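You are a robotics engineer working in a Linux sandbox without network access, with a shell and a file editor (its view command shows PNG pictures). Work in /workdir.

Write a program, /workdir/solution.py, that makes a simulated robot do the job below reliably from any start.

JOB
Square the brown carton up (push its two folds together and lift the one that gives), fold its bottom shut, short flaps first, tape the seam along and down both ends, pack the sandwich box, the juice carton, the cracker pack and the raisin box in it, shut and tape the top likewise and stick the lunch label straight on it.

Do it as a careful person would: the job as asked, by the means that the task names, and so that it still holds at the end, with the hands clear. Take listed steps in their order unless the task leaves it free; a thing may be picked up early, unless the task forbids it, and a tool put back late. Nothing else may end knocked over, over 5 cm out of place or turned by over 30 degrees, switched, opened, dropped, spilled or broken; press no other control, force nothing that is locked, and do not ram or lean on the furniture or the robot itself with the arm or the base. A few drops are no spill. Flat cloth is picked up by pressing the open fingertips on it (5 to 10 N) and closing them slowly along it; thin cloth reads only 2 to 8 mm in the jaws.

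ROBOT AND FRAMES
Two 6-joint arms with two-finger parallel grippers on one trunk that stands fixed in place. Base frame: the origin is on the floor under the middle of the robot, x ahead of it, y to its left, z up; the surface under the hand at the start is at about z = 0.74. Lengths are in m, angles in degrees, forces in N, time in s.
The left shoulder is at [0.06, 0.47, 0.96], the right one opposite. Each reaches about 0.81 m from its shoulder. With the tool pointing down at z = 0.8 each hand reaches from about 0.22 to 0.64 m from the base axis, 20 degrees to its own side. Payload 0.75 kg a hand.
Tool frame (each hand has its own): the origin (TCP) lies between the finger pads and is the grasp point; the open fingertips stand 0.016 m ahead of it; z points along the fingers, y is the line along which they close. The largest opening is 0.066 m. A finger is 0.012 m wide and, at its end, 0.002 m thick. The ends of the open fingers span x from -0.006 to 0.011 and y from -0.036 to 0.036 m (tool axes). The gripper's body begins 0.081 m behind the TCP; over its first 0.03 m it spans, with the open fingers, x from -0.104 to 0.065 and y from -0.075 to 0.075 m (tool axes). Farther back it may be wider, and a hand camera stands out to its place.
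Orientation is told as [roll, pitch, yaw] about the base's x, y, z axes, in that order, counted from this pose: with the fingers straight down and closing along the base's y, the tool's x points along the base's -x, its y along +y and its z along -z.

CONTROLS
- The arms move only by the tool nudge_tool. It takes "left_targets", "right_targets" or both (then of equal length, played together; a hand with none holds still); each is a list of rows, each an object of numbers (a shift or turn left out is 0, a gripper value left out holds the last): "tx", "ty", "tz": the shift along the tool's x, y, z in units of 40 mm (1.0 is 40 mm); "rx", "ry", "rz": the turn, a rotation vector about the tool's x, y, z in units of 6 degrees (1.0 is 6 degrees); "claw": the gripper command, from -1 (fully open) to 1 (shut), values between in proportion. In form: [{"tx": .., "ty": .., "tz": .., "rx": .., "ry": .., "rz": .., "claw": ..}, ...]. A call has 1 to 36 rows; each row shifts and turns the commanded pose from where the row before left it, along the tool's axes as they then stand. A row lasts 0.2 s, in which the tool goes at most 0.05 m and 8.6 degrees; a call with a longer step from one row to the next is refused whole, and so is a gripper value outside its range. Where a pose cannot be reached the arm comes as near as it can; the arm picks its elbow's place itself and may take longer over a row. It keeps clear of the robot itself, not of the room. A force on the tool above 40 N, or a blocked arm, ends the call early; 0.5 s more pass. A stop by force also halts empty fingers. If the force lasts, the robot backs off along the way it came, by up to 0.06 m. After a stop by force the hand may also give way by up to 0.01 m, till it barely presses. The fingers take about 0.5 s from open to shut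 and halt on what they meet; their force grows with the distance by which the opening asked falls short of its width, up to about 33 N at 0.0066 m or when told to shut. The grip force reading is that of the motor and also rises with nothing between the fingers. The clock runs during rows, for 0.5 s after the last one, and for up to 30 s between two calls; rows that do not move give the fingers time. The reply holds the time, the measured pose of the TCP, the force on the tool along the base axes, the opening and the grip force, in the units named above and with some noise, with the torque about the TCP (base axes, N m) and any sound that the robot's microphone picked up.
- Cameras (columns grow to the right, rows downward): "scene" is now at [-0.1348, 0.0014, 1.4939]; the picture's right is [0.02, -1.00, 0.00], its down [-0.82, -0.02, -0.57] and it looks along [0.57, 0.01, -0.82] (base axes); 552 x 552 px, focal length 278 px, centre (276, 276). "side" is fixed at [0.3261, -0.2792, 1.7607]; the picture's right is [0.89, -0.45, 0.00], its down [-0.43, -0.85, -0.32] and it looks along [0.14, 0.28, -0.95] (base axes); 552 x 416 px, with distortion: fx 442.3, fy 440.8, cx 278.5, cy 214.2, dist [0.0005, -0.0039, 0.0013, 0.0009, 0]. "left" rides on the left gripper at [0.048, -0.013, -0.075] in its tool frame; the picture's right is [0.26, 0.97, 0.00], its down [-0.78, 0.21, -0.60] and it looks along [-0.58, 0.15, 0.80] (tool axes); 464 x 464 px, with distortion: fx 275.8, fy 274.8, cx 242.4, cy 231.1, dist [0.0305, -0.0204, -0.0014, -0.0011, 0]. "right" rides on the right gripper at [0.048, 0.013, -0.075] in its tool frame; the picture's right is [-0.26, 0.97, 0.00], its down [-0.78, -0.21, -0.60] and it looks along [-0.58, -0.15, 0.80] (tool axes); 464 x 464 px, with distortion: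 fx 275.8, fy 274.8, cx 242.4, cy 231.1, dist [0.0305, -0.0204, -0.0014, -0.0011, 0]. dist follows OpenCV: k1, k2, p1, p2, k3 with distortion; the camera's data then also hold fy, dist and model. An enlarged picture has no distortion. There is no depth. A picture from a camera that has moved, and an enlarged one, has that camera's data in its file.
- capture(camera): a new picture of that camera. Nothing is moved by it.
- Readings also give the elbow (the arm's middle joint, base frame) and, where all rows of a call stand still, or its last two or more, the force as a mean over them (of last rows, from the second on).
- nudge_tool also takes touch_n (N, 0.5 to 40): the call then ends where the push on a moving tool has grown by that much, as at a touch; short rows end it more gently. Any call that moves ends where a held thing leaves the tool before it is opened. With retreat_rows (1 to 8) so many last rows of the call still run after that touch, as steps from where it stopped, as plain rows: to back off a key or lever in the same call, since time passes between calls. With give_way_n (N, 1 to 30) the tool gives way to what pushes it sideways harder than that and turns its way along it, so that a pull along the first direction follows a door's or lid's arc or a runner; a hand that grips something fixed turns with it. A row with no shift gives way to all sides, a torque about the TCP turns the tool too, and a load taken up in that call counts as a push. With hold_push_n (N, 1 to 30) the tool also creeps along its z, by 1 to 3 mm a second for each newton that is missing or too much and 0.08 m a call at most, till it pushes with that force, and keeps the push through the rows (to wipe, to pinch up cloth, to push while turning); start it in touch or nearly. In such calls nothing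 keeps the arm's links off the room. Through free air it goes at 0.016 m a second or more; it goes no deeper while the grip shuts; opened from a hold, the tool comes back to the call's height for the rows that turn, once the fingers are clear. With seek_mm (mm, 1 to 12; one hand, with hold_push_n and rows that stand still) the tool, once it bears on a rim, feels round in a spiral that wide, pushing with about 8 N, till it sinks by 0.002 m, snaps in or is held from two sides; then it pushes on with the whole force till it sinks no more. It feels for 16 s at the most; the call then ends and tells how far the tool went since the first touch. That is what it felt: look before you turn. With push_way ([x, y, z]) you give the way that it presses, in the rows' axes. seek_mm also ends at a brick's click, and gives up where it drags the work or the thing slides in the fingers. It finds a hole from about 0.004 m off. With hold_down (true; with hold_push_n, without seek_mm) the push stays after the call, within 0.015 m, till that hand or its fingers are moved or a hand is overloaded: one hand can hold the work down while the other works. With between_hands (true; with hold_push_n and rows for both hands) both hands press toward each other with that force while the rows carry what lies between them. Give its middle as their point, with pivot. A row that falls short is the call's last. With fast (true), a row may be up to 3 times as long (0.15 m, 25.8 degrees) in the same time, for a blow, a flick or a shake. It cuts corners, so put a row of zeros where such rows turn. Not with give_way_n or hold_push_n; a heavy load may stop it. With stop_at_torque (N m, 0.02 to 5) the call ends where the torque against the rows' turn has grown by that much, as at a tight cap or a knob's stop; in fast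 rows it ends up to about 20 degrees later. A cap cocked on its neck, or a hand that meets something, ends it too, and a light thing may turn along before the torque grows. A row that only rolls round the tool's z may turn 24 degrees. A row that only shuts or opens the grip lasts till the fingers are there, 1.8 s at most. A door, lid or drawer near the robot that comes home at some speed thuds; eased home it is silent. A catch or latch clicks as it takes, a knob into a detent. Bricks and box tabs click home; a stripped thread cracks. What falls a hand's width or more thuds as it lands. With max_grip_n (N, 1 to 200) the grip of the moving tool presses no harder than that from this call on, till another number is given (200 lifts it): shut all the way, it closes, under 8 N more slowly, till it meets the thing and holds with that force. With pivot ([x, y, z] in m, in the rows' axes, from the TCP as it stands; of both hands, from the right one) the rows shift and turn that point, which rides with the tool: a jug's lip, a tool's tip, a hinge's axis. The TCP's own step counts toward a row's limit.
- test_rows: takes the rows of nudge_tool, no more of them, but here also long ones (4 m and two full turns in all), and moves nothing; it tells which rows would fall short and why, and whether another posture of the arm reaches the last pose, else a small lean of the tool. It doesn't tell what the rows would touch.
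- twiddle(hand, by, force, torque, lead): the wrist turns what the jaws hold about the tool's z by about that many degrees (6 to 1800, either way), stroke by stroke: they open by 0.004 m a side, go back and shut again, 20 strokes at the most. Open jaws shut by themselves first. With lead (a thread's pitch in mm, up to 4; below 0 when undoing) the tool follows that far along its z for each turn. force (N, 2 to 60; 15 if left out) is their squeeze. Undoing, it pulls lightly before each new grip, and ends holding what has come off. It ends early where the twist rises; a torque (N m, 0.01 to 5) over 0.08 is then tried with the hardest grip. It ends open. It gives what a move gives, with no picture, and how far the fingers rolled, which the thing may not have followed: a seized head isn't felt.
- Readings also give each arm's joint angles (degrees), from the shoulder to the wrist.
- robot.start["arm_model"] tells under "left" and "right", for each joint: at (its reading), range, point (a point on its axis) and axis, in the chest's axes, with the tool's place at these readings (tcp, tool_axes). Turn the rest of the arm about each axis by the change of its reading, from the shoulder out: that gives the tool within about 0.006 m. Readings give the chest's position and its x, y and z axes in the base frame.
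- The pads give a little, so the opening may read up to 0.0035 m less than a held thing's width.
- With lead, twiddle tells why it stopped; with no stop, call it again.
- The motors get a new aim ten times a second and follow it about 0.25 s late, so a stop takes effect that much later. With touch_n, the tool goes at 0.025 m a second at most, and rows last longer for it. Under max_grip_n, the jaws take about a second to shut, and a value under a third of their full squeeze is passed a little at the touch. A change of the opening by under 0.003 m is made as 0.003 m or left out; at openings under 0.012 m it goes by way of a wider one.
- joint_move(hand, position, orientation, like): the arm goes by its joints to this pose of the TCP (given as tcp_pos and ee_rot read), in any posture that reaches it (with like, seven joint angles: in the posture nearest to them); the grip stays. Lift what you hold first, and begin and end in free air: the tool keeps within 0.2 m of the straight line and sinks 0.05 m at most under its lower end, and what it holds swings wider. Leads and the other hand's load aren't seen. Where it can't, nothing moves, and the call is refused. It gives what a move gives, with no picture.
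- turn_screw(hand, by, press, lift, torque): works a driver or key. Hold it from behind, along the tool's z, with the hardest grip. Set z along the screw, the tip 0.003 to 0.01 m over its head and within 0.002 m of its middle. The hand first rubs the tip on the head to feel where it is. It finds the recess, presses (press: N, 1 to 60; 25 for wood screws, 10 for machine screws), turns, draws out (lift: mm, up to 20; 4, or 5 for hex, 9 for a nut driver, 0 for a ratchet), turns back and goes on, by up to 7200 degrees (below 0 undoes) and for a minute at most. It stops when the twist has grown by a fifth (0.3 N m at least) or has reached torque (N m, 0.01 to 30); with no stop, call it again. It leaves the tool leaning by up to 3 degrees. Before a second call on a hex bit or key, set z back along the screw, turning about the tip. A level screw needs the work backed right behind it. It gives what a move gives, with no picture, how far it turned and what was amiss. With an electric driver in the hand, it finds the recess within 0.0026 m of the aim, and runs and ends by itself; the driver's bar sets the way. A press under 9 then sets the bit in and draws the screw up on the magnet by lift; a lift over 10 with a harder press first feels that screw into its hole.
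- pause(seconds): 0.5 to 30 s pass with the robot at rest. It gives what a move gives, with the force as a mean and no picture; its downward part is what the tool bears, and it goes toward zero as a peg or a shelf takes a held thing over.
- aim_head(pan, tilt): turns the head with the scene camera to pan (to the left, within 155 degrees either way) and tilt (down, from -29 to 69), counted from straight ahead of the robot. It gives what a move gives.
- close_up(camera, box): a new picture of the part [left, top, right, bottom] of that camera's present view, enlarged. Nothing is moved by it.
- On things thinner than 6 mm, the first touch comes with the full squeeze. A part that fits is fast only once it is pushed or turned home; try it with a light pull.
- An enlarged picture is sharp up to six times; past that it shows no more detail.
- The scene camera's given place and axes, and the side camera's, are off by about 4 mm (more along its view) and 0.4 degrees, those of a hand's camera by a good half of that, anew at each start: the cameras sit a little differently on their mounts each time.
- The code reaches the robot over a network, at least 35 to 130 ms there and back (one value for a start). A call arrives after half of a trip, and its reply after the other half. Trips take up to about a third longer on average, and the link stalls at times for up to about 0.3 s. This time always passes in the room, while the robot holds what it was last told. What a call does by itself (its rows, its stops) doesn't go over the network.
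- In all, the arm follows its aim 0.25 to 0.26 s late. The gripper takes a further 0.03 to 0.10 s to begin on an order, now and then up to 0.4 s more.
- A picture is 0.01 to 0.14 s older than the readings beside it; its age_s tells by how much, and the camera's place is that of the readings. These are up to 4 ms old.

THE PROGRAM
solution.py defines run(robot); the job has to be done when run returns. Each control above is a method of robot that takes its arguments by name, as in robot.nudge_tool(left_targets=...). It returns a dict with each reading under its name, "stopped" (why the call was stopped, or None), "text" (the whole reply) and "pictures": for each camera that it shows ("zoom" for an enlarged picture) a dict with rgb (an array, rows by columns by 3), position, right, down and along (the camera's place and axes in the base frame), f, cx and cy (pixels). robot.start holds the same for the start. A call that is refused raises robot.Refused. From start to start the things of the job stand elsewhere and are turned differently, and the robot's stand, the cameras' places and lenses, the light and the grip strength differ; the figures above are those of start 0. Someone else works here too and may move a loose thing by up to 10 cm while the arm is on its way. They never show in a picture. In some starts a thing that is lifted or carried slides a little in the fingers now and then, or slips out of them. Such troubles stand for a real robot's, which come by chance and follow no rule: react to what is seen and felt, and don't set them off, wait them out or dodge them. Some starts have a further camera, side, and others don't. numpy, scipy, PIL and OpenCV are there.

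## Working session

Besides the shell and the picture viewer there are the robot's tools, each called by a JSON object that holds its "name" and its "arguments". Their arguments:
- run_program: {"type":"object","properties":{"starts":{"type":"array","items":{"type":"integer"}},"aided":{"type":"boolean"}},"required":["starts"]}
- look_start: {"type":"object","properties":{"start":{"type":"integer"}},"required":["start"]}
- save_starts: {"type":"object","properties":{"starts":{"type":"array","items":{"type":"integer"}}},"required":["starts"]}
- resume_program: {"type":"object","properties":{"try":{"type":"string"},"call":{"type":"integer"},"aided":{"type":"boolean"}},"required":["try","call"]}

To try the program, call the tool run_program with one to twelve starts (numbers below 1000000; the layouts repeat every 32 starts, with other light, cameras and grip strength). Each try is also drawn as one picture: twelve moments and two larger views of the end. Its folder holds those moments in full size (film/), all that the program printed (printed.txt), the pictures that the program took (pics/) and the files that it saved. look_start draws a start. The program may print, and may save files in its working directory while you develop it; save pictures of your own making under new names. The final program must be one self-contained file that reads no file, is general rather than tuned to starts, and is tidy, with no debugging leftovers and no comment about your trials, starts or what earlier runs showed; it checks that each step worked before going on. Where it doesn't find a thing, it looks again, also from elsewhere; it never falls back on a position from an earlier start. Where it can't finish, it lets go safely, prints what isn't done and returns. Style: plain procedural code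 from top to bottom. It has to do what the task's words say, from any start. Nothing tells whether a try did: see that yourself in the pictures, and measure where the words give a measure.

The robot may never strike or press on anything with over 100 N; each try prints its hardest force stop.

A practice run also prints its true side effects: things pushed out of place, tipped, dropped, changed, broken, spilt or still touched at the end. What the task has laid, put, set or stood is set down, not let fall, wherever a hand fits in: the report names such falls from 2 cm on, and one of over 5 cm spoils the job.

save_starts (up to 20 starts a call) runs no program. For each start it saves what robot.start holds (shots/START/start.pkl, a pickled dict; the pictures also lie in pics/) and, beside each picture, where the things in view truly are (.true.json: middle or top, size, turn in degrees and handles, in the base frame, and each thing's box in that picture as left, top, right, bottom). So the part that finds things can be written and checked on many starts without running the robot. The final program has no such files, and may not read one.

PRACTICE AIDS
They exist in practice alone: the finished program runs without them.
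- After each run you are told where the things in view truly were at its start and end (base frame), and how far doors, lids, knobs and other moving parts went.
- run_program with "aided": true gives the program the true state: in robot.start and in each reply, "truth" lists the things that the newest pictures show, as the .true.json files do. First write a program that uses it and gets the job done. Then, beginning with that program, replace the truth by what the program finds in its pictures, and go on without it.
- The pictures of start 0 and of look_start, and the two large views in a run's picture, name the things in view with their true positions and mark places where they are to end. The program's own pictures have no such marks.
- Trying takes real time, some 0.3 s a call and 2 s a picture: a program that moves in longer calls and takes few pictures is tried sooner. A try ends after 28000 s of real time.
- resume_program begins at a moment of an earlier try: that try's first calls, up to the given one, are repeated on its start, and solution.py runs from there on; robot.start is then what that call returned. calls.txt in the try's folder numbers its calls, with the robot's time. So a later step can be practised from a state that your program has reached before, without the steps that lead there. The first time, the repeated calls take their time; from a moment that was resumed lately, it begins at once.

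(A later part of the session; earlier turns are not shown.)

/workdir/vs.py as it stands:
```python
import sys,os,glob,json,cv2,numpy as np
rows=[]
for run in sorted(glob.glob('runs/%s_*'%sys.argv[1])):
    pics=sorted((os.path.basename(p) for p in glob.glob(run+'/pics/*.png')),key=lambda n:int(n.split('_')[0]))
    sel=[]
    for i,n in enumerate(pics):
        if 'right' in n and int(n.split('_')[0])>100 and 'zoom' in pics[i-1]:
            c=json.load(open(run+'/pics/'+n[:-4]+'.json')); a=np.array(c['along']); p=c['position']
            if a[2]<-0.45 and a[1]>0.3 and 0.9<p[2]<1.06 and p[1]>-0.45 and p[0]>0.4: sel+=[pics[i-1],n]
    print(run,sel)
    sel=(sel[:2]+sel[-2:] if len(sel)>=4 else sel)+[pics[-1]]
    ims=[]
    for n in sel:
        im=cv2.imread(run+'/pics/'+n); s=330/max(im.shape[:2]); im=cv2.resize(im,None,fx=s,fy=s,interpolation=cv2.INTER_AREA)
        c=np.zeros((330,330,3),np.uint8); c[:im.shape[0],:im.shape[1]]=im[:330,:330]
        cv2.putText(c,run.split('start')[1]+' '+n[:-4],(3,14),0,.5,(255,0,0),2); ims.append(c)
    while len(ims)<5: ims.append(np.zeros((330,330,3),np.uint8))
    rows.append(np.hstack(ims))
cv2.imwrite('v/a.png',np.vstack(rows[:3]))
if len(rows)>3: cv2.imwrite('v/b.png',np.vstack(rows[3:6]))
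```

View /workdir/v/a.png

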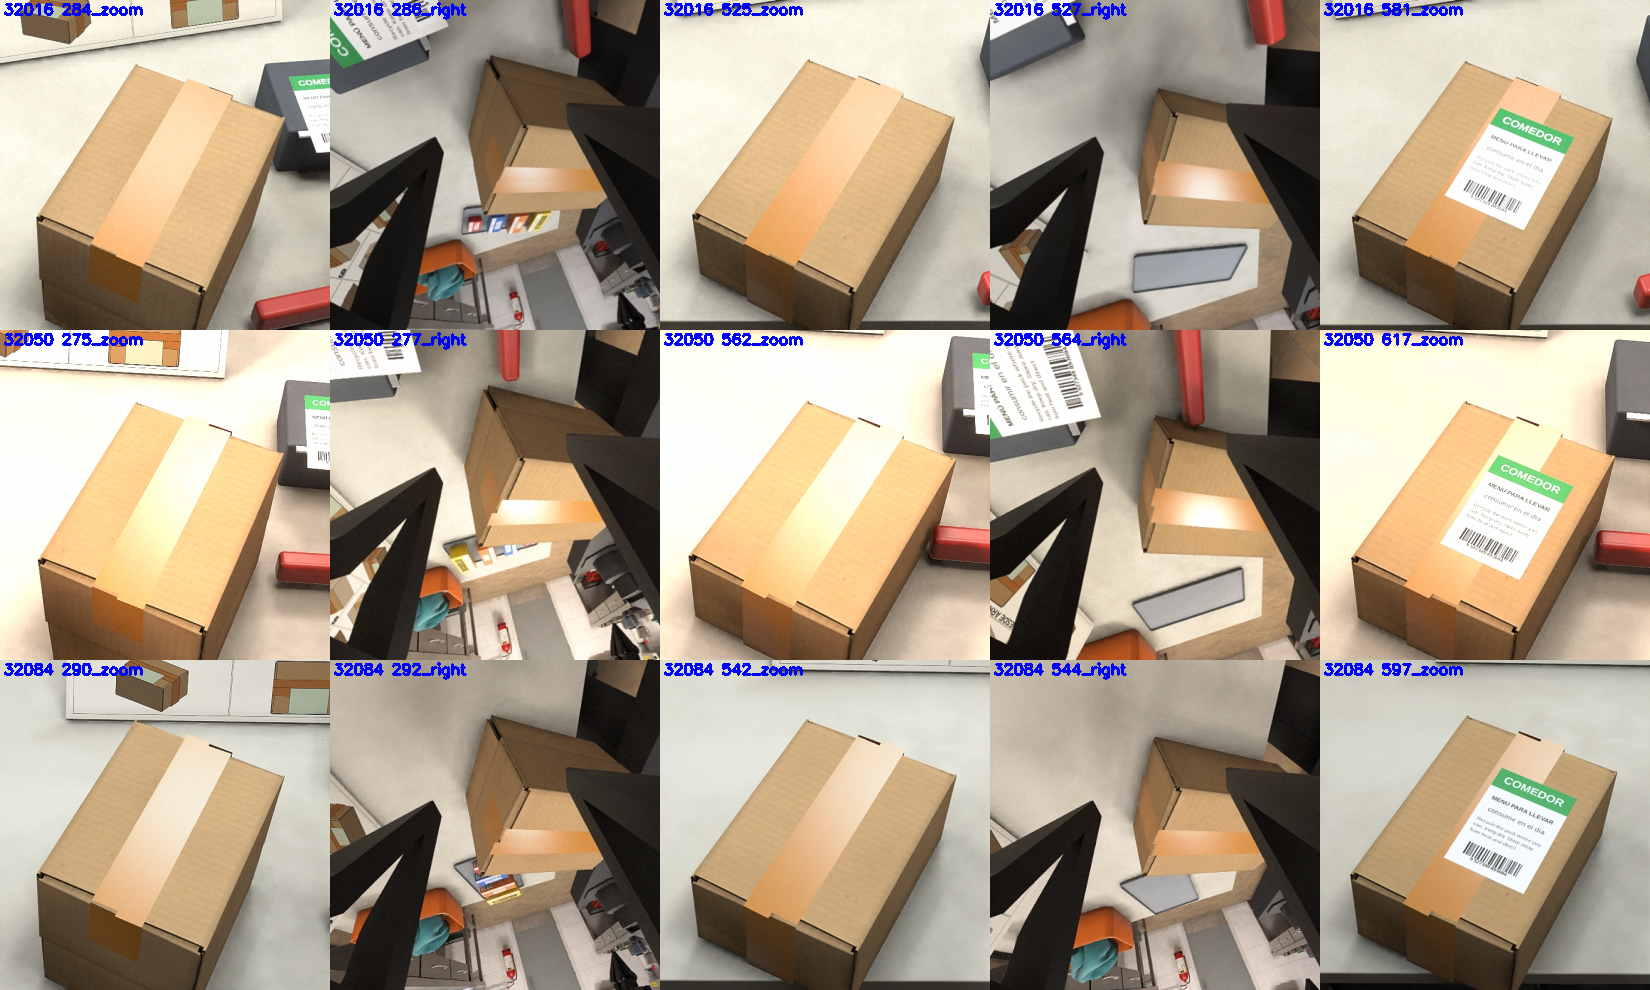

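View /workdir/v/b.png

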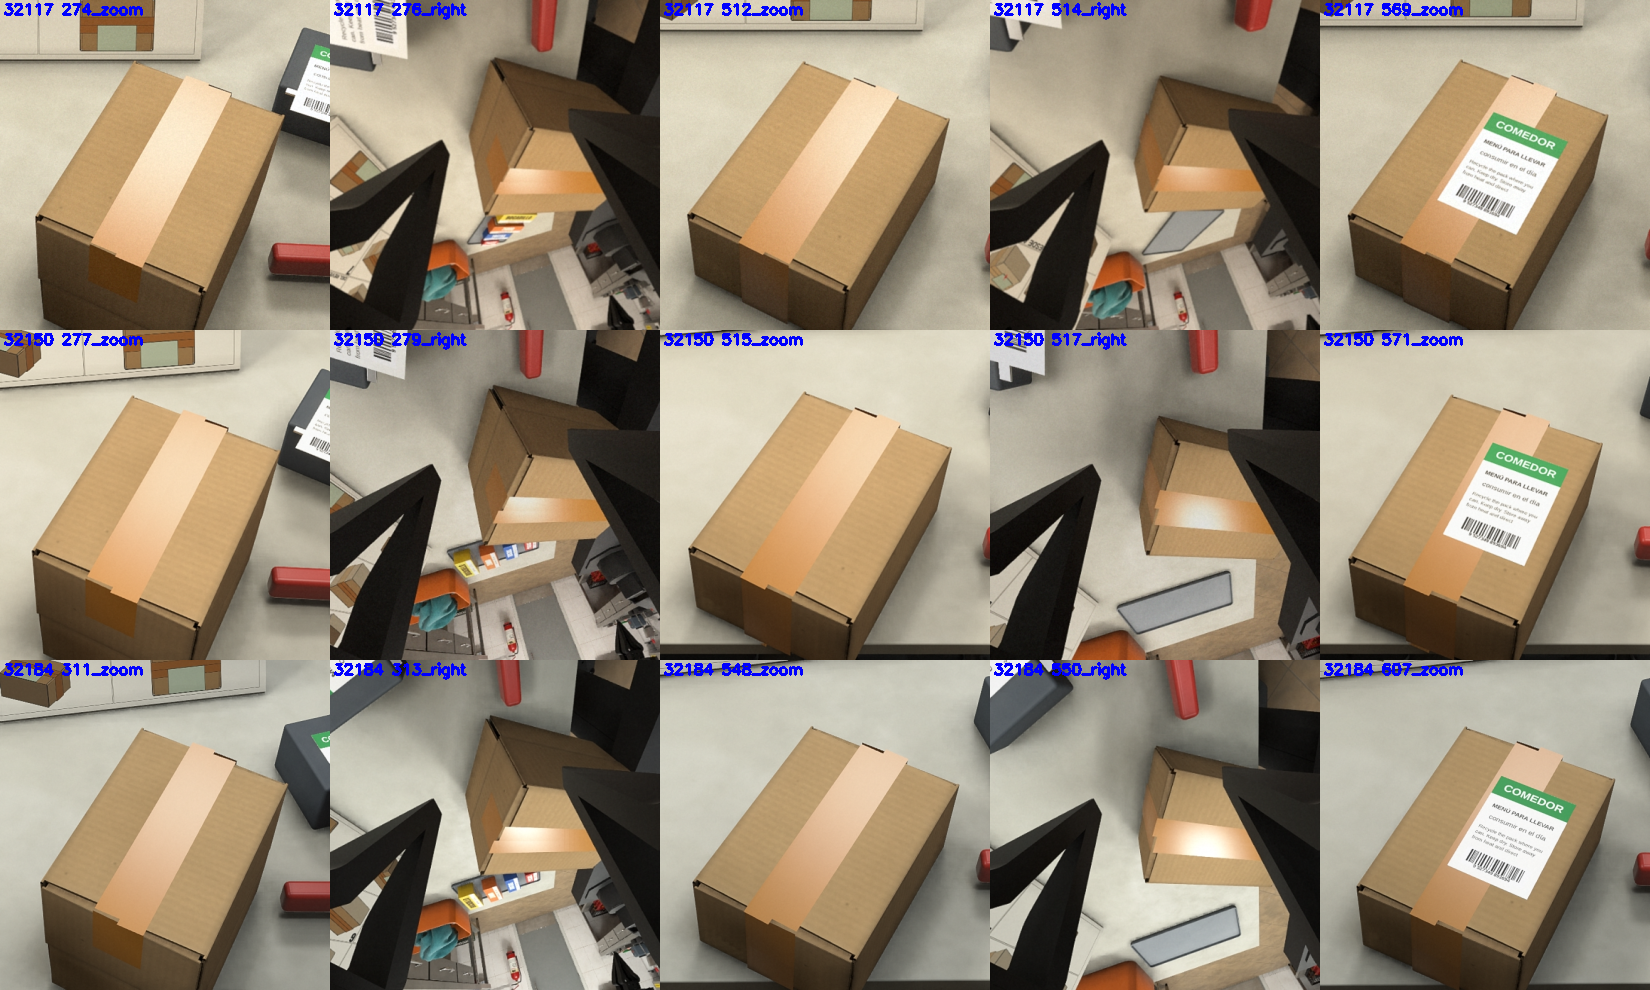

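{"name": "run_program", "arguments": {"starts": [32217,32250,32283,32291,32327,32362]}}

```text
start 32217: the program ran to its end; ended at 1290 s after 682 calls; force stops 0; side effects: none; picture: runs/133_start32217/film.png
truly, at the start (base frame, m): brown carton middle [0.381, 0.02, 0.742], turned -123.0 degrees; sandwich box middle [0.349, 0.23, 0.764], turned 169.0 degrees; brown carton inside top [0.344, 0.044, 0.818], turned -123.0 degrees; juice carton middle [0.364, 0.306, 0.763], turned 169.0 degrees; cracker pack middle [0.377, 0.378, 0.758], turned 169.0 degrees; raisin box middle [0.39, 0.447, 0.755], turned 169.0 degrees; lunch label middle [0.437, -0.301, 0.815], turned -121.0 degrees; lunch tray middle [0.369, 0.336, 0.745], turned 169.0 degrees; brown carton back bottom flap middle [0.225, -0.057, 0.751], turned to 0.0 degrees (shut 90.0, open 0.0); brown carton back wall middle [0.299, -0.105, 0.751], turned to 178.0 degrees (shut 90.0, open 0.0); brown carton front bottom flap middle [0.307, 0.069, 0.742], turned to 0.0 degrees (shut 90.0, open 0.0); brown carton left bottom flap middle [0.327, 0.092, 0.748], turned to 0.0 degrees (shut 90.0, open 0.0); brown carton left wall middle [0.398, 0.045, 0.748], turned to 2.0 degrees (shut 90.0, open 0.0); teal t-shirt middle [0.658, 0.459, 0.788], its own corners (two of the hem, then the upper outer ends) [[0.666, 0.365, 0.748], [0.639, 0.469, 0.746], [0.787, 0.378, 0.756], [0.598, 0.39, 0.745]], the middle of its top edge [0.69, 0.569, 0.749], 12% lying open; brown carton back top flap middle [0.374, -0.154, 0.751], turned to 0.0 degrees (shut 90.0, open 0.0); brown carton front top flap middle [0.456, -0.029, 0.742], turned to 0.0 degrees (shut 90.0, open 0.0)
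truly, at the end (base frame, m): brown carton middle [0.371, 0.001, 0.792], turned -32.0 degrees; sandwich box middle [0.276, -0.028, 0.767], turned -121.0 degrees; juice carton middle [0.378, -0.096, 0.766], turned 58.0 degrees; cracker pack middle [0.336, -0.052, 0.757], turned 57.0 degrees; raisin box middle [0.342, -0.04, 0.782], turned -122.0 degrees; lunch label middle [0.322, -0.082, 0.845], turned -123.0 degrees; red tape gun middle [0.285, -0.367, 0.769], turned -88.0 degrees; lunch tray middle [0.369, 0.336, 0.745], turned 169.0 degrees; label feeder middle [0.459, -0.315, 0.777], turned -122.0 degrees; brown carton back wall middle [0.294, -0.132, 0.792], turned to 92.5 degrees (shut 90.0, open 0.0); brown carton back top flap middle [0.314, -0.1, 0.843], turned to 90.0 degrees (shut 90.0, open 0.0); cane basket middle [0.495, -0.528, 0.76], turned -90.0 degrees; brown carton right top flap middle [0.39, -0.104, 0.839], turned to 89.9 degrees (shut 90.0, open 0.0); red napkin middle [0.523, -0.545, 0.765], its own corners [[0.47, -0.453, 0.746], [0.47, -0.598, 0.747], [0.55, -0.637, 0.789], [0.584, -0.457, 0.746]], 35% lying open
truly, parts that move: brown carton back bottom flap turns from 90 (shut) to 0 (open) degrees: 0 at the start, -1.5 to 90.4 on the way, 90 at the end; brown carton back wall turns from 90 (shut) to 0 (open) degrees: 178 at the start, 45 to 178 on the way, 92.5 at the end; brown carton front bottom flap turns from 90 (shut) to 0 (open) degrees: 0 at the start, -1.4 to 90.3 on the way, 90 at the end; brown carton left bottom flap turns from 90 (shut) to 0 (open) degrees: 0 at the start, 0 to 137.4 on the way, 89.7 at the end; brown carton left wall turns from 90 (shut) to 0 (open) degrees: 2 at the start, 2 to 135 on the way, 87.5 at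 the end; brown carton back top flap turns from 90 (shut) to 0 (open) degrees: 0 at the start, -1.4 to 90.3 on the way, 90 at the end; brown carton front top flap turns from 90 (shut) to 0 (open) degrees: 0 at the start, -0.1 to 90.4 on the way, 90.2 at the end; brown carton left top flap turns from 90 (shut) to 0 (open) degrees: 0 at the start, 0 to 122.3 on the way, 89.9 at the end
Starting the step anew, since the tape gun does not hang as it should.
Starting the step anew, since the roller has missed the carton.
The carton is packed, taped and labelled.

start 32250: the program ran to its end; ended at 1017 s after 538 calls; force stops 0; side effects: none; picture: runs/133_start32250/film.png
truly, at the start (base frame, m): brown carton middle [0.496, 0.018, 0.742], turned -118.0 degrees; sandwich box middle [0.492, 0.233, 0.764], turned 176.0 degrees; brown carton inside top [0.457, 0.04, 0.818], turned -118.0 degrees; juice carton middle [0.498, 0.311, 0.763], turned 176.0 degrees; cracker pack middle [0.503, 0.384, 0.758], turned 176.0 degrees; raisin box middle [0.509, 0.454, 0.755], turned 176.0 degrees; lunch label middle [0.56, -0.268, 0.815], turned -99.0 degrees; lunch tray middle [0.5, 0.341, 0.745], turned 176.0 degrees; brown carton back bottom flap middle [0.346, -0.071, 0.751], turned to 0.0 degrees (shut 90.0, open 0.0); brown carton back wall middle [0.424, -0.113, 0.751], turned to 178.0 degrees (shut 90.0, open 0.0); brown carton left bottom flap middle [0.436, 0.085, 0.748], turned to 0.0 degrees (shut 90.0, open 0.0); brown carton front bottom flap middle [0.418, 0.061, 0.742], turned to 0.0 degrees (shut 90.0, open 0.0); brown carton back top flap middle [0.503, -0.156, 0.751], turned to 0.0 degrees (shut 90.0, open 0.0); brown carton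 left wall middle [0.51, 0.045, 0.748], turned to 2.0 degrees (shut 90.0, open 0.0); brown carton front top flap middle [0.574, -0.024, 0.742], turned to 0.0 degrees (shut 90.0, open 0.0); brown carton left top flap middle [0.585, 0.004, 0.748], turned to 0.0 degrees (shut 90.0, open 0.0)
truly, at the end (base frame, m): brown carton middle [0.394, 0.02, 0.792], turned -26.0 degrees; sandwich box middle [0.307, -0.02, 0.767], turned -116.0 degrees; brown carton inside top [0.361, -0.049, 0.748], turned -26.0 degrees; juice carton middle [0.418, -0.071, 0.766], turned -116.0 degrees; cracker pack middle [0.363, -0.051, 0.757], turned -116.0 degrees; raisin box middle [0.377, -0.022, 0.782], turned -116.0 degrees; lunch label middle [0.354, -0.067, 0.845], turned -115.0 degrees; red tape gun middle [0.402, -0.337, 0.769], turned -91.0 degrees; brown carton back wall middle [0.333, -0.121, 0.792], turned to 92.4 degrees (shut 90.0, open 0.0); brown carton back top flap middle [0.35, -0.086, 0.843], turned to 90.3 degrees (shut 90.0, open 0.0)
truly, parts that move: brown carton back bottom flap turns from 90 (shut) to 0 (open) degrees: 0 at the start, -1.5 to 90.4 on the way, 90 at the end; brown carton back wall turns from 90 (shut) to 0 (open) degrees: 178 at the start, 45 to 178 on the way, 92.4 at the end; brown carton left bottom flap turns from 90 (shut) to 0 (open) degrees: 0 at the start, 0 to 132.9 on the way, 89.7 at the end; brown carton front bottom flap turns from 90 (shut) to 0 (open) degrees: 0 at the start, -1.5 to 90.3 on the way, 90 at the end; brown carton back top flap turns from 90 (shut) to 0 (open) degrees: 0 at the start, -1.3 to 90.3 on the way, 90.3 at the end; brown carton left wall turns from 90 (shut) to 0 (open) degrees: 2 at the start, 2 to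 135 on the way, 87.6 at the end; brown carton front top flap turns from 90 (shut) to 0 (open) degrees: 0 at the start, 0 to 90.3 on the way, 90.2 at the end; brown carton left top flap turns from 90 (shut) to 0 (open) degrees: 0 at the start, 0 to 123.2 on the way, 89.9 at the end
The carton is packed, taped and labelled.

start 32283: the program ran to its end; ended at 1034 s after 516 calls; force stops 0; side effects: none; picture: runs/133_start32283/film.png
truly, at the start (base frame, m): brown carton middle [0.481, 0.081, 0.742], turned -89.0 degrees; sandwich box middle [0.569, 0.34, 0.764], turned -89.0 degrees; brown carton inside top [0.436, 0.08, 0.818], turned -89.0 degrees; juice carton middle [0.491, 0.339, 0.763], turned -89.0 degrees; cracker pack middle [0.418, 0.338, 0.758], turned -89.0 degrees; raisin box middle [0.348, 0.337, 0.755], turned -89.0 degrees; lunch label middle [0.51, -0.264, 0.815], turned -89.0 degrees; lunch tray middle [0.461, 0.339, 0.745], turned -89.0 degrees; brown carton back bottom flap middle [0.395, -0.07, 0.751], turned to 0.0 degrees (shut 90.0, open 0.0); brown carton front bottom flap middle [0.392, 0.08, 0.742], turned to 0.0 degrees (shut 90.0, open 0.0); brown carton left bottom flap middle [0.395, 0.11, 0.748], turned to 0.0 degrees (shut 90.0, open 0.0); brown carton back wall middle [0.484, -0.069, 0.751], turned to 178.0 degrees (shut 90.0, open 0.0); brown carton left wall middle [0.48, 0.111, 0.748], turned to 2.0 degrees (shut 90.0, open 0.0); brown carton left top flap middle [0.565, 0.113, 0.748], turned to 0.0 degrees (shut 90.0, open 0.0); brown carton back top flap middle [0.573, -0.067, 0.751], turned to 0.0 degrees (shut 90.0, open 0.0); brown carton front top flap middle [0.57, 0.083, 0.742],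 turned to 0.0 degrees (shut 90.0, open 0.0)
truly, at the end (base frame, m): brown carton middle [0.393, 0.017, 0.792], turned -27.0 degrees; sandwich box middle [0.302, -0.024, 0.767], turned 63.0 degrees; juice carton middle [0.414, -0.078, 0.766], turned 62.0 degrees; cracker pack middle [0.364, -0.044, 0.757], turned 63.0 degrees; raisin box middle [0.373, -0.027, 0.782], turned -116.0 degrees; lunch label middle [0.35, -0.071, 0.845], turned -116.0 degrees; red tape gun middle [0.331, -0.339, 0.769], turned -92.0 degrees; lunch tray middle [0.461, 0.339, 0.745], turned -89.0 degrees; brown carton back wall middle [0.33, -0.123, 0.792], turned to 92.6 degrees (shut 90.0, open 0.0); brown carton back top flap middle [0.347, -0.089, 0.843], turned to 90.0 degrees (shut 90.0, open 0.0)
truly, parts that move: brown carton back bottom flap turns from 90 (shut) to 0 (open) degrees: 0 at the start, -1.3 to 90.4 on the way, 90 at the end; brown carton front bottom flap turns from 90 (shut) to 0 (open) degrees: 0 at the start, -2.3 to 90.3 on the way, 90 at the end; brown carton left bottom flap turns from 90 (shut) to 0 (open) degrees: 0 at the start, 0 to 132.7 on the way, 89.7 at the end; brown carton back wall turns from 90 (shut) to 0 (open) degrees: 178 at the start, 45 to 178 on the way, 92.6 at the end; brown carton left wall turns from 90 (shut) to 0 (open) degrees: 2 at the start, 2 to 135 on the way, 87.4 at the end; brown carton left top flap turns from 90 (shut) to 0 (open) degrees: 0 at the start, 0 to 124.4 on the way, 89.9 at the end; brown carton back top flap turns from 90 (shut) to 0 (open) degrees: 0 at the start, -1.9 to 90.3 on the way, 90 at the end; brown carton front top flap turns from 90 (shut) to 0 (open) degrees: 0 at the start, -0.9 to 90.4 on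 the way, 90.2 at the end
The carton is packed, taped and labelled.

start 32291: the program ran to its end; ended at 1098 s after 544 calls; force stops 0; side effects: none; picture: runs/133_start32291/film.png
truly, at the start (base frame, m): brown carton middle [0.389, 0.138, 0.742], turned -83.0 degrees; sandwich box middle [0.406, 0.537, 0.764], turned -27.0 degrees; brown carton inside top [0.345, 0.132, 0.818], turned -83.0 degrees; juice carton middle [0.371, 0.467, 0.763], turned -27.0 degrees; cracker pack middle [0.338, 0.402, 0.758], turned -27.0 degrees; raisin box middle [0.307, 0.339, 0.755], turned -27.0 degrees; lunch label middle [0.444, -0.21, 0.815], turned -109.0 degrees; brown carton back bottom flap middle [0.319, -0.022, 0.751], turned to 0.0 degrees (shut 90.0, open 0.0); brown carton back wall middle [0.407, -0.011, 0.751], turned to 178.0 degrees (shut 90.0, open 0.0); brown carton front bottom flap middle [0.301, 0.127, 0.742], turned to 0.0 degrees (shut 90.0, open 0.0); brown carton left bottom flap middle [0.301, 0.158, 0.748], turned to 0.0 degrees (shut 90.0, open 0.0); brown carton left wall middle [0.386, 0.168, 0.748], turned to 2.0 degrees (shut 90.0, open 0.0); brown carton back top flap middle [0.495, -0.001, 0.751], turned to 0.0 degrees (shut 90.0, open 0.0); lunch tray middle [0.357, 0.44, 0.745], turned -27.0 degrees; brown carton front top flap middle [0.477, 0.148, 0.742], turned to 0.0 degrees (shut 90.0, open 0.0); brown carton left top flap middle [0.47, 0.178, 0.748], turned to 0.0 degrees (shut 90.0, open 0.0)
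truly, at the end (base frame, m): brown carton middle [0.369, 0.03, 0.792], turned -29.0 degrees; sandwich box middle [0.279, 0.001, 0.767], turned 58.0 degrees; juice carton middle [0.389, -0.06, 0.766], turned -118.0 degrees; cracker pack middle [0.336, -0.033, 0.757], turned -120.0 degrees; raisin box middle [0.346, -0.01, 0.782], turned 61.0 degrees; lunch label middle [0.318, -0.056, 0.845], turned -120.0 degrees; red tape gun middle [0.283, -0.284, 0.769], turned -93.0 degrees; lunch tray middle [0.358, 0.44, 0.745], turned -27.0 degrees; brown carton back wall middle [0.3, -0.108, 0.792], turned to 92.6 degrees (shut 90.0, open 0.0); cane basket middle [0.495, -0.478, 0.76], turned -90.0 degrees; brown carton back top flap middle [0.319, -0.074, 0.843], turned to 90.2 degrees (shut 90.0, open 0.0); red napkin middle [0.523, -0.495, 0.765], its own corners [[0.47, -0.403, 0.746], [0.47, -0.548, 0.747], [0.55, -0.587, 0.789], [0.584, -0.407, 0.746]], 35% lying open; label feeder middle [0.469, -0.218, 0.777], turned -109.0 degrees
truly, parts that move: brown carton back bottom flap turns from 90 (shut) to 0 (open) degrees: 0 at the start, 0 to 90.4 on the way, 90 at the end; brown carton back wall turns from 90 (shut) to 0 (open) degrees: 178 at the start, 45 to 178 on the way, 92.6 at the end; brown carton front bottom flap turns from 90 (shut) to 0 (open) degrees: 0 at the start, -2.5 to 90.3 on the way, 90 at the end; brown carton left bottom flap turns from 90 (shut) to 0 (open) degrees: 0 at the start, 0 to 132.5 on the way, 89.7 at the end; brown carton left wall turns from 90 (shut) to 0 (open) degrees: 2 at the start, 2 to 135 on the way, 87.4 at the end; brown carton back top flap turns from 90 (shut) to 0 (open) degrees: 0 at the start, -2.2 to 90.3 on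 the way, 90.2 at the end; brown carton front top flap turns from 90 (shut) to 0 (open) degrees: 0 at the start, -0.6 to 90.3 on the way, 90.2 at the end; brown carton left top flap turns from 90 (shut) to 0 (open) degrees: 0 at the start, 0 to 125.1 on the way, 89.9 at the end
Starting the step anew, since a move was cut short (stopped in row 3 (left hand): the held thing left the tool).
The carton is packed, taped and labelled.

start 32327: the program ran to its end; ended at 1060 s after 554 calls; force stops 0; side effects: none; picture: runs/133_start32327/film.png
truly, at the start (base frame, m): brown carton middle [0.394, -0.022, 0.742], turned -67.0 degrees; sandwich box middle [0.474, 0.171, 0.764], turned -177.0 degrees; brown carton inside top [0.353, -0.039, 0.818], turned -67.0 degrees; juice carton middle [0.47, 0.248, 0.763], turned -177.0 degrees; cracker pack middle [0.466, 0.321, 0.758], turned -177.0 degrees; raisin box middle [0.463, 0.391, 0.755], turned -177.0 degrees; lunch label middle [0.47, -0.383, 0.815], turned -74.0 degrees; brown carton front bottom flap middle [0.312, -0.057, 0.742], turned to 0.0 degrees (shut 90.0, open 0.0); brown carton left bottom flap middle [0.304, -0.027, 0.748], turned to 0.0 degrees (shut 90.0, open 0.0); brown carton back bottom flap middle [0.371, -0.195, 0.751], turned to 0.0 degrees (shut 90.0, open 0.0); brown carton left wall middle [0.382, 0.006, 0.748], turned to 2.0 degrees (shut 90.0, open 0.0); brown carton back wall middle [0.453, -0.16, 0.751], turned to 178.0 degrees (shut 90.0, open 0.0); brown carton left top flap middle [0.461, 0.039, 0.748], turned to 0.0 degrees (shut 90.0, open 0.0); brown carton front top flap middle [0.476, 0.013, 0.742], turned to 0.0 degrees (shut 90.0, open 0.0);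 brown carton back top flap middle [0.534, -0.125, 0.751], turned to 0.0 degrees (shut 90.0, open 0.0); lunch tray middle [0.469, 0.278, 0.745], turned -177.0 degrees
truly, at the end (base frame, m): brown carton middle [0.393, 0.02, 0.792], turned -30.0 degrees; sandwich box middle [0.3, -0.011, 0.767], turned -118.0 degrees; brown carton inside top [0.354, -0.046, 0.748], turned -30.0 degrees; juice carton middle [0.413, -0.073, 0.766], turned -122.0 degrees; cracker pack middle [0.36, -0.039, 0.757], turned -121.0 degrees; raisin box middle [0.372, -0.018, 0.782], turned -121.0 degrees; lunch label middle [0.354, -0.069, 0.845], turned -121.0 degrees; red tape gun middle [0.299, -0.45, 0.769], turned -92.0 degrees; label feeder middle [0.495, -0.376, 0.777], turned -74.0 degrees; brown carton back wall middle [0.321, -0.116, 0.792], turned to 92.6 degrees (shut 90.0, open 0.0); brown carton back top flap middle [0.341, -0.083, 0.843], turned to 90.0 degrees (shut 90.0, open 0.0); lunch tray middle [0.469, 0.278, 0.745], turned -177.0 degrees
truly, parts that move: brown carton front bottom flap turns from 90 (shut) to 0 (open) degrees: 0 at the start, -1.3 to 90.3 on the way, 90 at the end; brown carton left bottom flap turns from 90 (shut) to 0 (open) degrees: 0 at the start, 0 to 135.2 on the way, 89.7 at the end; brown carton back bottom flap turns from 90 (shut) to 0 (open) degrees: 0 at the start, 0 to 90.4 on the way, 90 at the end; brown carton left wall turns from 90 (shut) to 0 (open) degrees: 2 at the start, 2 to 135 on the way, 87.4 at the end; brown carton back wall turns from 90 (shut) to 0 (open) degrees: 178 at the start, 45 to 178 on the way, 92.6 at the end; brown carton left top flap turns from 90 (shut) to 0 (open) degrees: 0 at the start, 0 to 124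 on the way, 89.9 at the end; brown carton front top flap turns from 90 (shut) to 0 (open) degrees: 0 at the start, -0.2 to 90.4 on the way, 90.2 at the end; brown carton back top flap turns from 90 (shut) to 0 (open) degrees: 0 at the start, -2.4 to 90.3 on the way, 90 at the end
Starting the step anew, since a move was cut short (stopped in row 3 (left hand): the held thing left the tool).
The carton is packed, taped and labelled.

start 32362: the program ran to its end; ended at 1068 s after 538 calls; force stops 0; side effects: none; picture: runs/133_start32362/film.png
truly, at the start (base frame, m): brown carton middle [0.498, -0.055, 0.742], turned -73.0 degrees; sandwich box middle [0.57, 0.378, 0.764], turned 2.0 degrees; brown carton inside top [0.456, -0.069, 0.818], turned -73.0 degrees; juice carton middle [0.572, 0.301, 0.763], turned 2.0 degrees; cracker pack middle [0.574, 0.228, 0.758], turned 2.0 degrees; raisin box middle [0.576, 0.158, 0.755], turned 2.0 degrees; lunch label middle [0.612, -0.365, 0.815], turned -85.0 degrees; brown carton left bottom flap middle [0.408, -0.052, 0.748], turned to 0.0 degrees (shut 90.0, open 0.0); brown carton front bottom flap middle [0.413, -0.082, 0.742], turned to 0.0 degrees (shut 90.0, open 0.0); lunch tray middle [0.573, 0.271, 0.745], turned 2.0 degrees; brown carton left wall middle [0.489, -0.027, 0.748], turned to 2.0 degrees (shut 90.0, open 0.0); brown carton back bottom flap middle [0.458, -0.225, 0.751], turned to 0.0 degrees (shut 90.0, open 0.0); brown carton left top flap middle [0.571, -0.002, 0.748], turned to 0.0 degrees (shut 90.0, open 0.0); brown carton front top flap middle [0.583, -0.029, 0.742], turned to 0.0 degrees (shut 90.0, open 0.0); brown carton back wall middle [0.542, -0.199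, 0.751], turned to 178.0 degrees (shut 90.0, open 0.0)
truly, at the end (base frame, m): brown carton middle [0.449, 0.005, 0.792], turned -34.0 degrees; sandwich box middle [0.355, -0.024, 0.767], turned 55.0 degrees; brown carton inside top [0.407, -0.059, 0.748], turned -34.0 degrees; juice carton middle [0.459, -0.092, 0.766], turned 55.0 degrees; cracker pack middle [0.412, -0.054, 0.757], turned 56.0 degrees; raisin box middle [0.423, -0.036, 0.782], turned 55.0 degrees; lunch label middle [0.395, -0.081, 0.845], turned -124.0 degrees; red tape gun middle [0.431, -0.46, 0.769], turned -90.0 degrees; brown carton back wall middle [0.368, -0.125, 0.792], turned to 91.8 degrees (shut 90.0, open 0.0); brown carton back top flap middle [0.389, -0.093, 0.843], turned to 90.0 degrees (shut 90.0, open 0.0)
truly, parts that move: brown carton left bottom flap turns from 90 (shut) to 0 (open) degrees: 0 at the start, 0 to 135.3 on the way, 89.7 at the end; brown carton front bottom flap turns from 90 (shut) to 0 (open) degrees: 0 at the start, -2.4 to 90.3 on the way, 90 at the end; brown carton left wall turns from 90 (shut) to 0 (open) degrees: 2 at the start, 2 to 135 on the way, 88.2 at the end; brown carton back bottom flap turns from 90 (shut) to 0 (open) degrees: 0 at the start, -0.4 to 90.3 on the way, 90 at the end; brown carton left top flap turns from 90 (shut) to 0 (open) degrees: 0 at the start, 0 to 123.3 on the way, 89.9 at the end; brown carton front top flap turns from 90 (shut) to 0 (open) degrees: 0 at the start, 0 to 90.3 on the way, 90.2 at the end; brown carton back wall turns from 90 (shut) to 0 (open) degrees: 178 at the start, 45 to 178 on the way, 91.8 at the end; brown carton back top flap turns from 90 (shut) to 0 (open) degrees: 0 at the start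, -3.6 to 90.3 on the way, 90 at the end
The carton is packed, taped and labelled.
```

```bash
cd /workdir && python3 vs.py 133
```

```text
runs/133_start32217 ['287_zoom.png', '289_right.png', '318_zoom.png', '320_right.png', '383_zoom.png', '386_right.png']
runs/133_start32250 ['299_zoom.png', '301_right.png', '536_zoom.png', '538_right.png']
runs/133_start32283 ['277_zoom.png', '279_right.png', '515_zoom.png', '517_right.png']
runs/133_start32291 ['287_zoom.png', '289_right.png', '541_zoom.png', '544_right.png']
runs/133_start32327 ['275_zoom.png', '277_right.png', '547_zoom.png', '549_right.png']
runs/133_start32362 ['292_zoom.png', '294_right.png', '532_zoom.png', '534_right.png']
```

View /workdir/v/a.png

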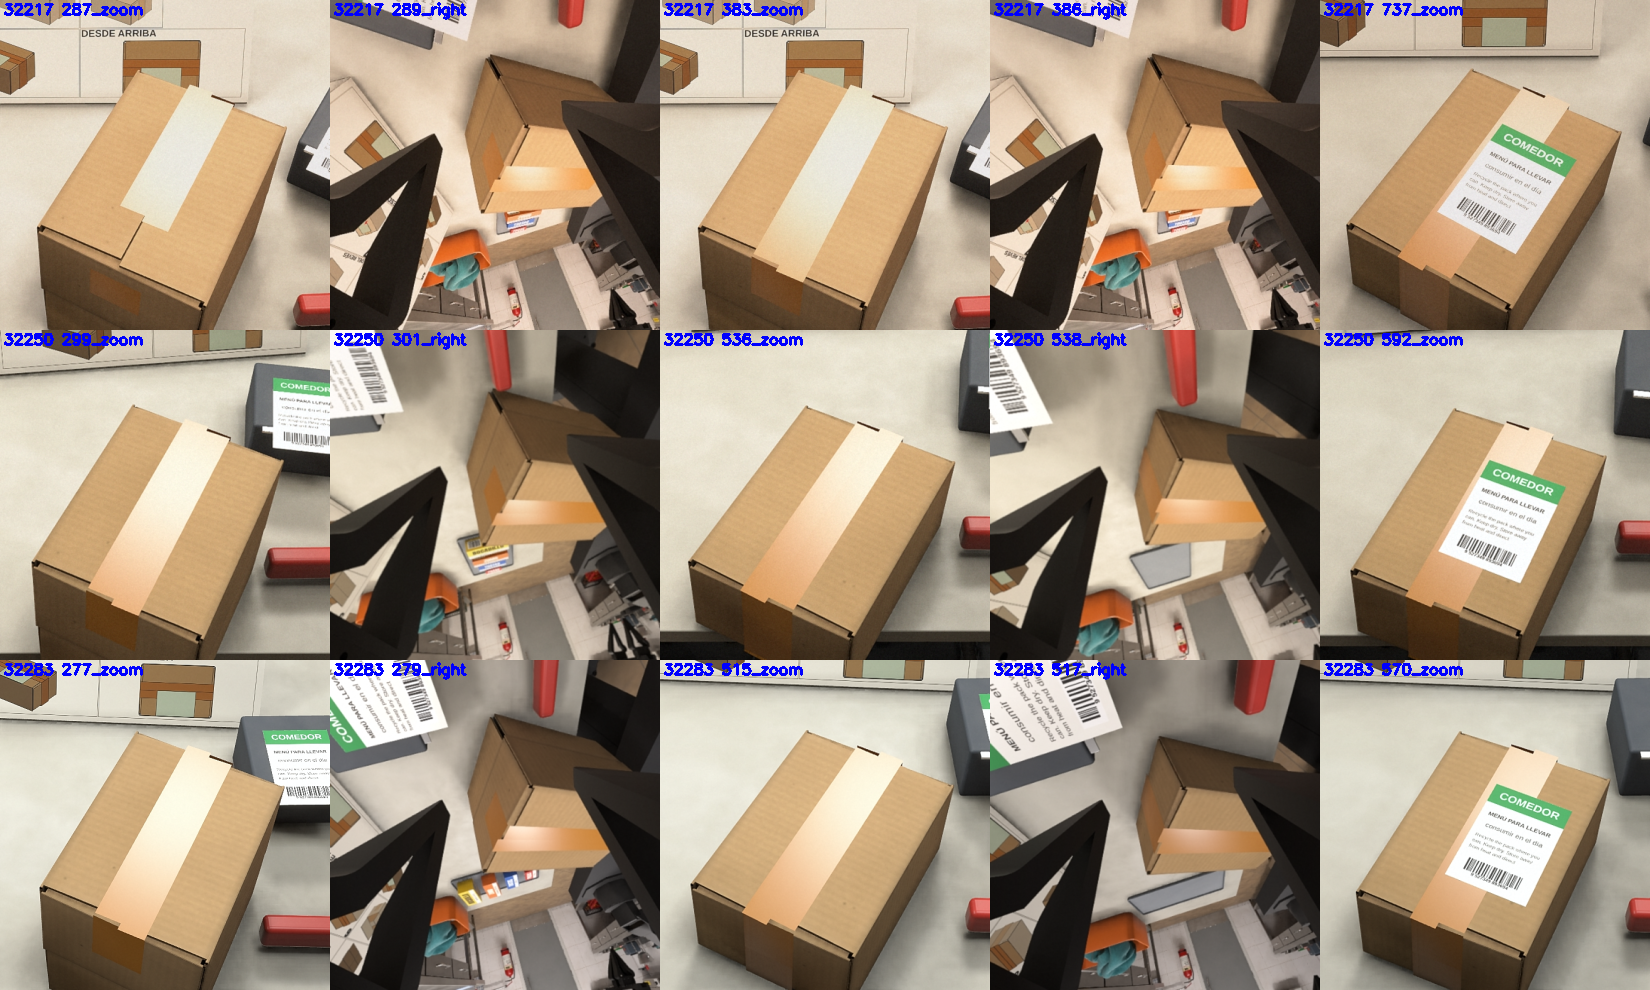

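View /workdir/v/b.png

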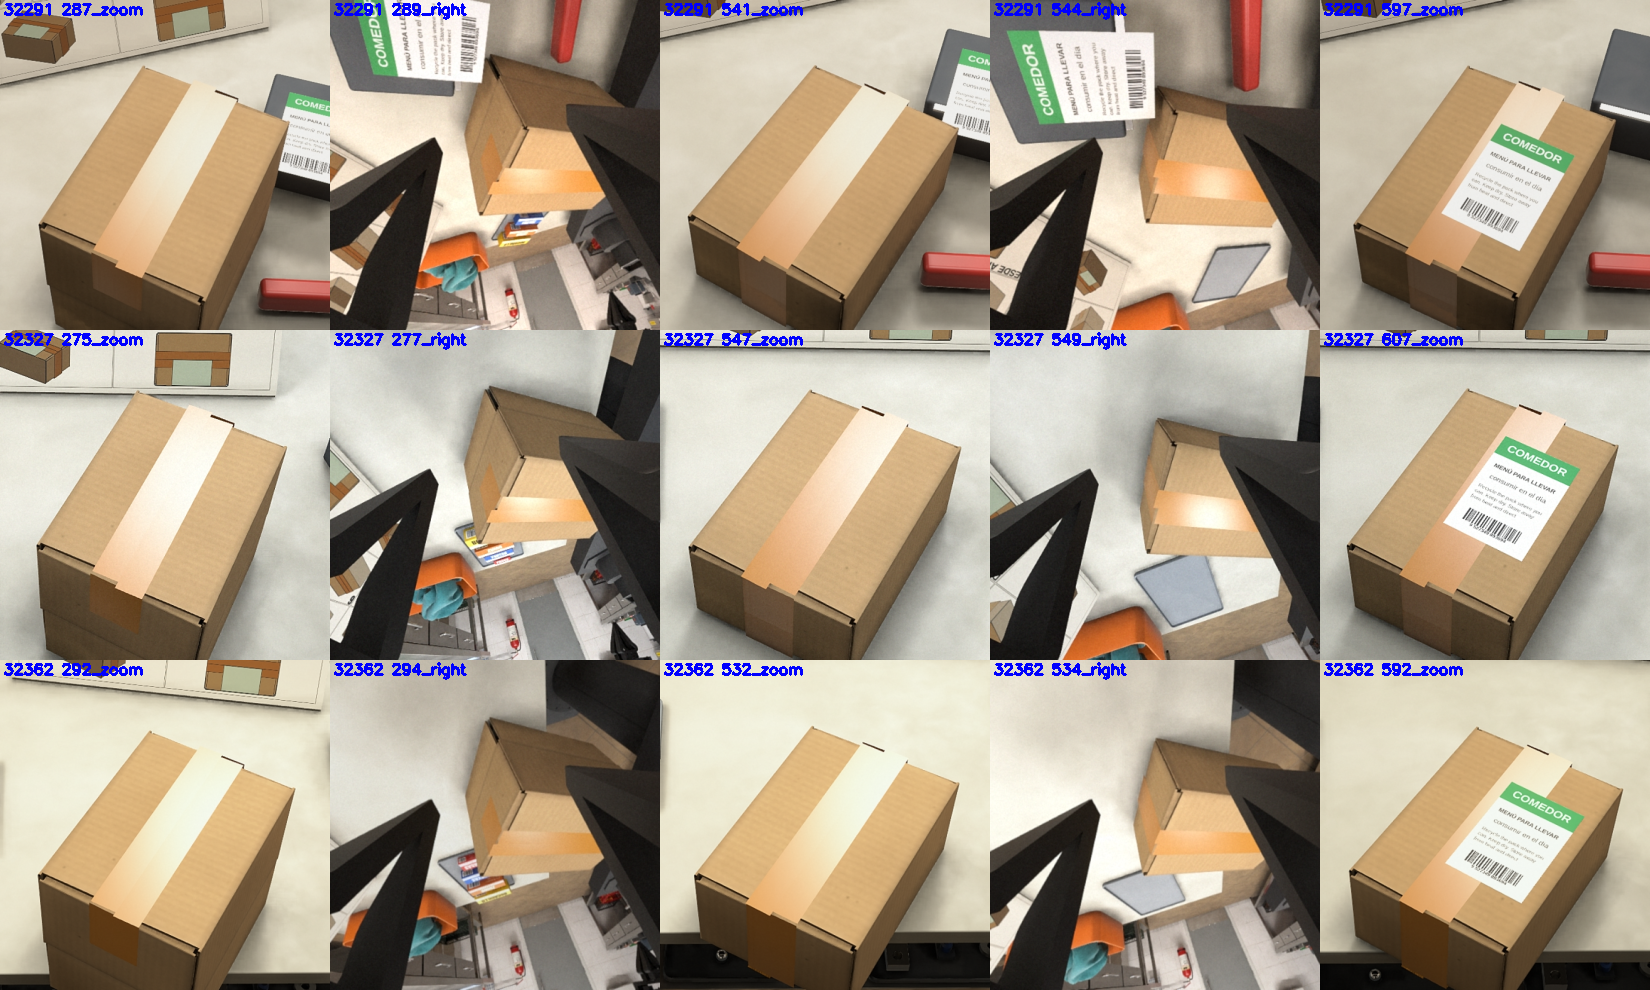

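```bash
cd /workdir; ls runs/133_start32217/pics/*.png | sed 's/.*\///' | sort -n | awk -F_ '$1>225' | tr '\n' ' '; echo; cat sh.py; grep -n "^def " solution.py | sed -n 1,200p | awk -F'[ (]' '{printf "%s%s ", $1, $2}'
```

```text
226_zoom.png 229_right.png 236_zoom.png 239_zoom.png 242_zoom.png 244_right.png 277_right.png 286_zoom.png 287_zoom.png 289_right.png 291_zoom.png 292_zoom.png 295_right.png 302_zoom.png 309_right.png 317_zoom.png 318_zoom.png 320_right.png 322_zoom.png 323_zoom.png 327_right.png 334_zoom.png 336_zoom.png 339_zoom.png 341_right.png 374_right.png 382_zoom.png 383_zoom.png 386_right.png 388_zoom.png 396_zoom.png 410_zoom.png 411_zoom.png 414_zoom.png 422_zoom.png 423_zoom.png 424_zoom.png 425_zoom.png 428_left.png 435_zoom.png 442_zoom.png 443_zoom.png 444_zoom.png 445_zoom.png 446_zoom.png 449_left.png 457_zoom.png 463_zoom.png 464_zoom.png 465_zoom.png 466_zoom.png 467_zoom.png 471_left.png 482_zoom.png 483_zoom.png 484_zoom.png 487_left.png 494_zoom.png 501_zoom.png 502_zoom.png 503_zoom.png 504_zoom.png 505_zoom.png 508_left.png 515_zoom.png 521_zoom.png 522_zoom.png 523_zoom.png 526_zoom.png 534_zoom.png 535_zoom.png 538_zoom.png 545_zoom.png 546_zoom.png 551_zoom.png 575_zoom.png 576_zoom.png 577_zoom.png 578_zoom.png 581_right.png 588_zoom.png 590_zoom.png 593_zoom.png 595_right.png 609_right.png 617_zoom.png 618_zoom.png 620_right.png 622_zoom.png 623_zoom.png 626_right.png 633_zoom.png 636_zoom.png 639_zoom.png 641_right.png 672_right.png 681_zoom.png 682_zoom.png 684_right.png 686_zoom.png 687_zoom.png 688_zoom.png 689_zoom.png 690_zoom.png 694_right.png 700_zoom.png 713_zoom.png 714_zoom.png 736_zoom.png 737_zoom.png 
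import sys,cv2,numpy as np
run=sys.argv[1]; ims=[]; W=400
for n in sys.argv[2:]:
    import glob
    p=glob.glob('runs/%s/pics/%s*.png'%(run,n if '_' in n else n+'_'))+glob.glob('runs/%s/film/%s*.png'%(run,n.lstrip('f')))*n.startswith('f')
    im=cv2.imread(p[0]); s=W/max(im.shape[:2]); im=cv2.resize(im,None,fx=s,fy=s,interpolation=cv2.INTER_AREA)
    c=np.zeros((W,W,3),np.uint8); c[:im.shape[0],:im.shape[1]]=im[:W,:W]
    cv2.putText(c,n,(3,14),0,.5,(0,255,255),1); ims.append(c)
while len(ims)%4: ims.append(np.zeros((W,W,3),np.uint8))
cv2.imwrite('v/a.png',np.vstack([np.hstack(ims[i:i+4]) for i in range(0,len(ims),4)]))
26:defsind 30:defcosd 34:defatand 38:defwrap 42:defnorm 46:defunit 50:defvec 54:defrx 59:defry 64:defrz 69:defturn 73:defrotvec 77:defheading 82:defaxes 91:deftip_at 96:defblend 100:defcompose 104:definverse 108:defshifted 124:defshoulder 128:defbearing 133:deflinks 148:defforward 152:defarm_angles 161:defpostures 173:defnearest_posture 180:defease 199:defdroop 215:defcall 225:defread_joints 229:defread_pose 234:defcorrected 239:defpose_of 244:defaim_of 249:defwidth_of 253:defforce_on 257:defbegin 267:deftake_stock 274:defcommand_for 282:defswing 294:defstop 302:defwake 308:defrow_count 312:defmove 338:defplay 355:defas_row 363:defgo 367:defstep 371:defcheck_free 377:defjaws 402:defplaced 406:deflattice 412:deffootprint 417:defmark 423:deftake_up 429:deflet_go 433:defgap_to 440:defarm_boxes 446:defobstacles 451:defclearance 457:defwrist_of 461:defleg 468:defroute 492:deftravel 505:defapproach 513:defpark 520:deflack 525:defcrowding 530:defstrain 543:defproject 555:defray 568:defon_level 573:defcarried 579:defremounted 586:defhand_camera 591:defraw_hand_picture 596:defhand_picture 600:defaim_head 605:defraw_head_picture 612:defhead_picture 617:defshades 626:defslab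 630:defcover 639:defgrown 644:defoutline 673:defedge_offsets 687:deffit_outlines 714:defpast_deck 719:defcard_colour 733:defplan_view 741:defblobs 747:defbounding_box 760:defhsv 772:defcolour 781:defunder 795:defshare 800:defclimb 817:defscattered 825:defbest_of 830:deflooking_at 836:defviews_of 848:defseek 863:defflat_solids 872:defrough_flat_carton 890:deffind_flat_carton 904:defcalibration_postures 921:defcalibrate 943:defsolve_calibration 966:defblock 970:defdrum 974:deflying 979:defnumbers_of 996:defsettle 1004:defstands_out 1010:defpack_weights 1021:deffind_pack 1032:defnote_pack 1037:deflook_for_packs 1048:defgun_parts 1053:deffind_gun 1065:defnote_gun 1071:deflook_for_gun 1077:deflabel_parts 1082:deffind_label 1090:deflook_for_feeder 1097:deflook_for_table_edge 1107:deflook_for_brown_things 1114:deflook_round_gun 1122:deftable_places 1127:deffree_of 1133:defsurvey 1155:defcarton_plates 1171:defcarton_shape 1177:defedge_points 1182:defin_sight 1193:defcarton_clues 1208:deflikeness 1218:defmismatch 1225:deffit_carton 1242:defnote_carton 1249:defcarton_picture 1253:defsee_carton 1273:defstanding 1277:defsee_standing 1286:defconfirm_carton 1298:defbest_place 1310:defbowed_way 1318:defcramped 1324:defstrains 1333:defon_flat 1339:defdrag_flat 1360:defleaning 1364:defslid 1369:defat_left_fold 1374:defat_right_fold 1379:defsquaring_ways 1386:defmoved_along 1390:defsquaring_cost 1399:deffeel_table 1413:defspan 1418:defpush_folds 1467:defsquare_up 1500:defclamping 1506:defclamp_ways 1512:defrolled 1521:defcarry_carton 1535:defstand_bottom_up 1556:defrighting_way 1565:defpacking_place 1569:deflay_on_end 1583:defstand_upright 1606:defpinch_flap 1616:defon_short_flap 1623:defcreasing_ways 1627:defcreasing_cost 1632:deffold_short_flaps 1647:defon_long_flap 1655:defon_both_short_flaps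 1659:defacross_seam 1665:deftaping_cost 1680:defshift_carton 1701:defturn_for_taping 1712:deffold_long_flaps 1752:defhanging 1758:defgun_grasp 1762:defgun_arc 1768:defoff_body 1772:defgrip_gun 1789:defslide_gun 1799:defroom_for_gun 1804:defmake_room 1821:deffallen 1827:defgun_match 1843:deffind_fallen_gun 1855:deftipping_way 1863:defon_edge 1869:deftipping_place 1882:defright_gun 1909:deftake_gun 1925:defgun_in_hand 
```

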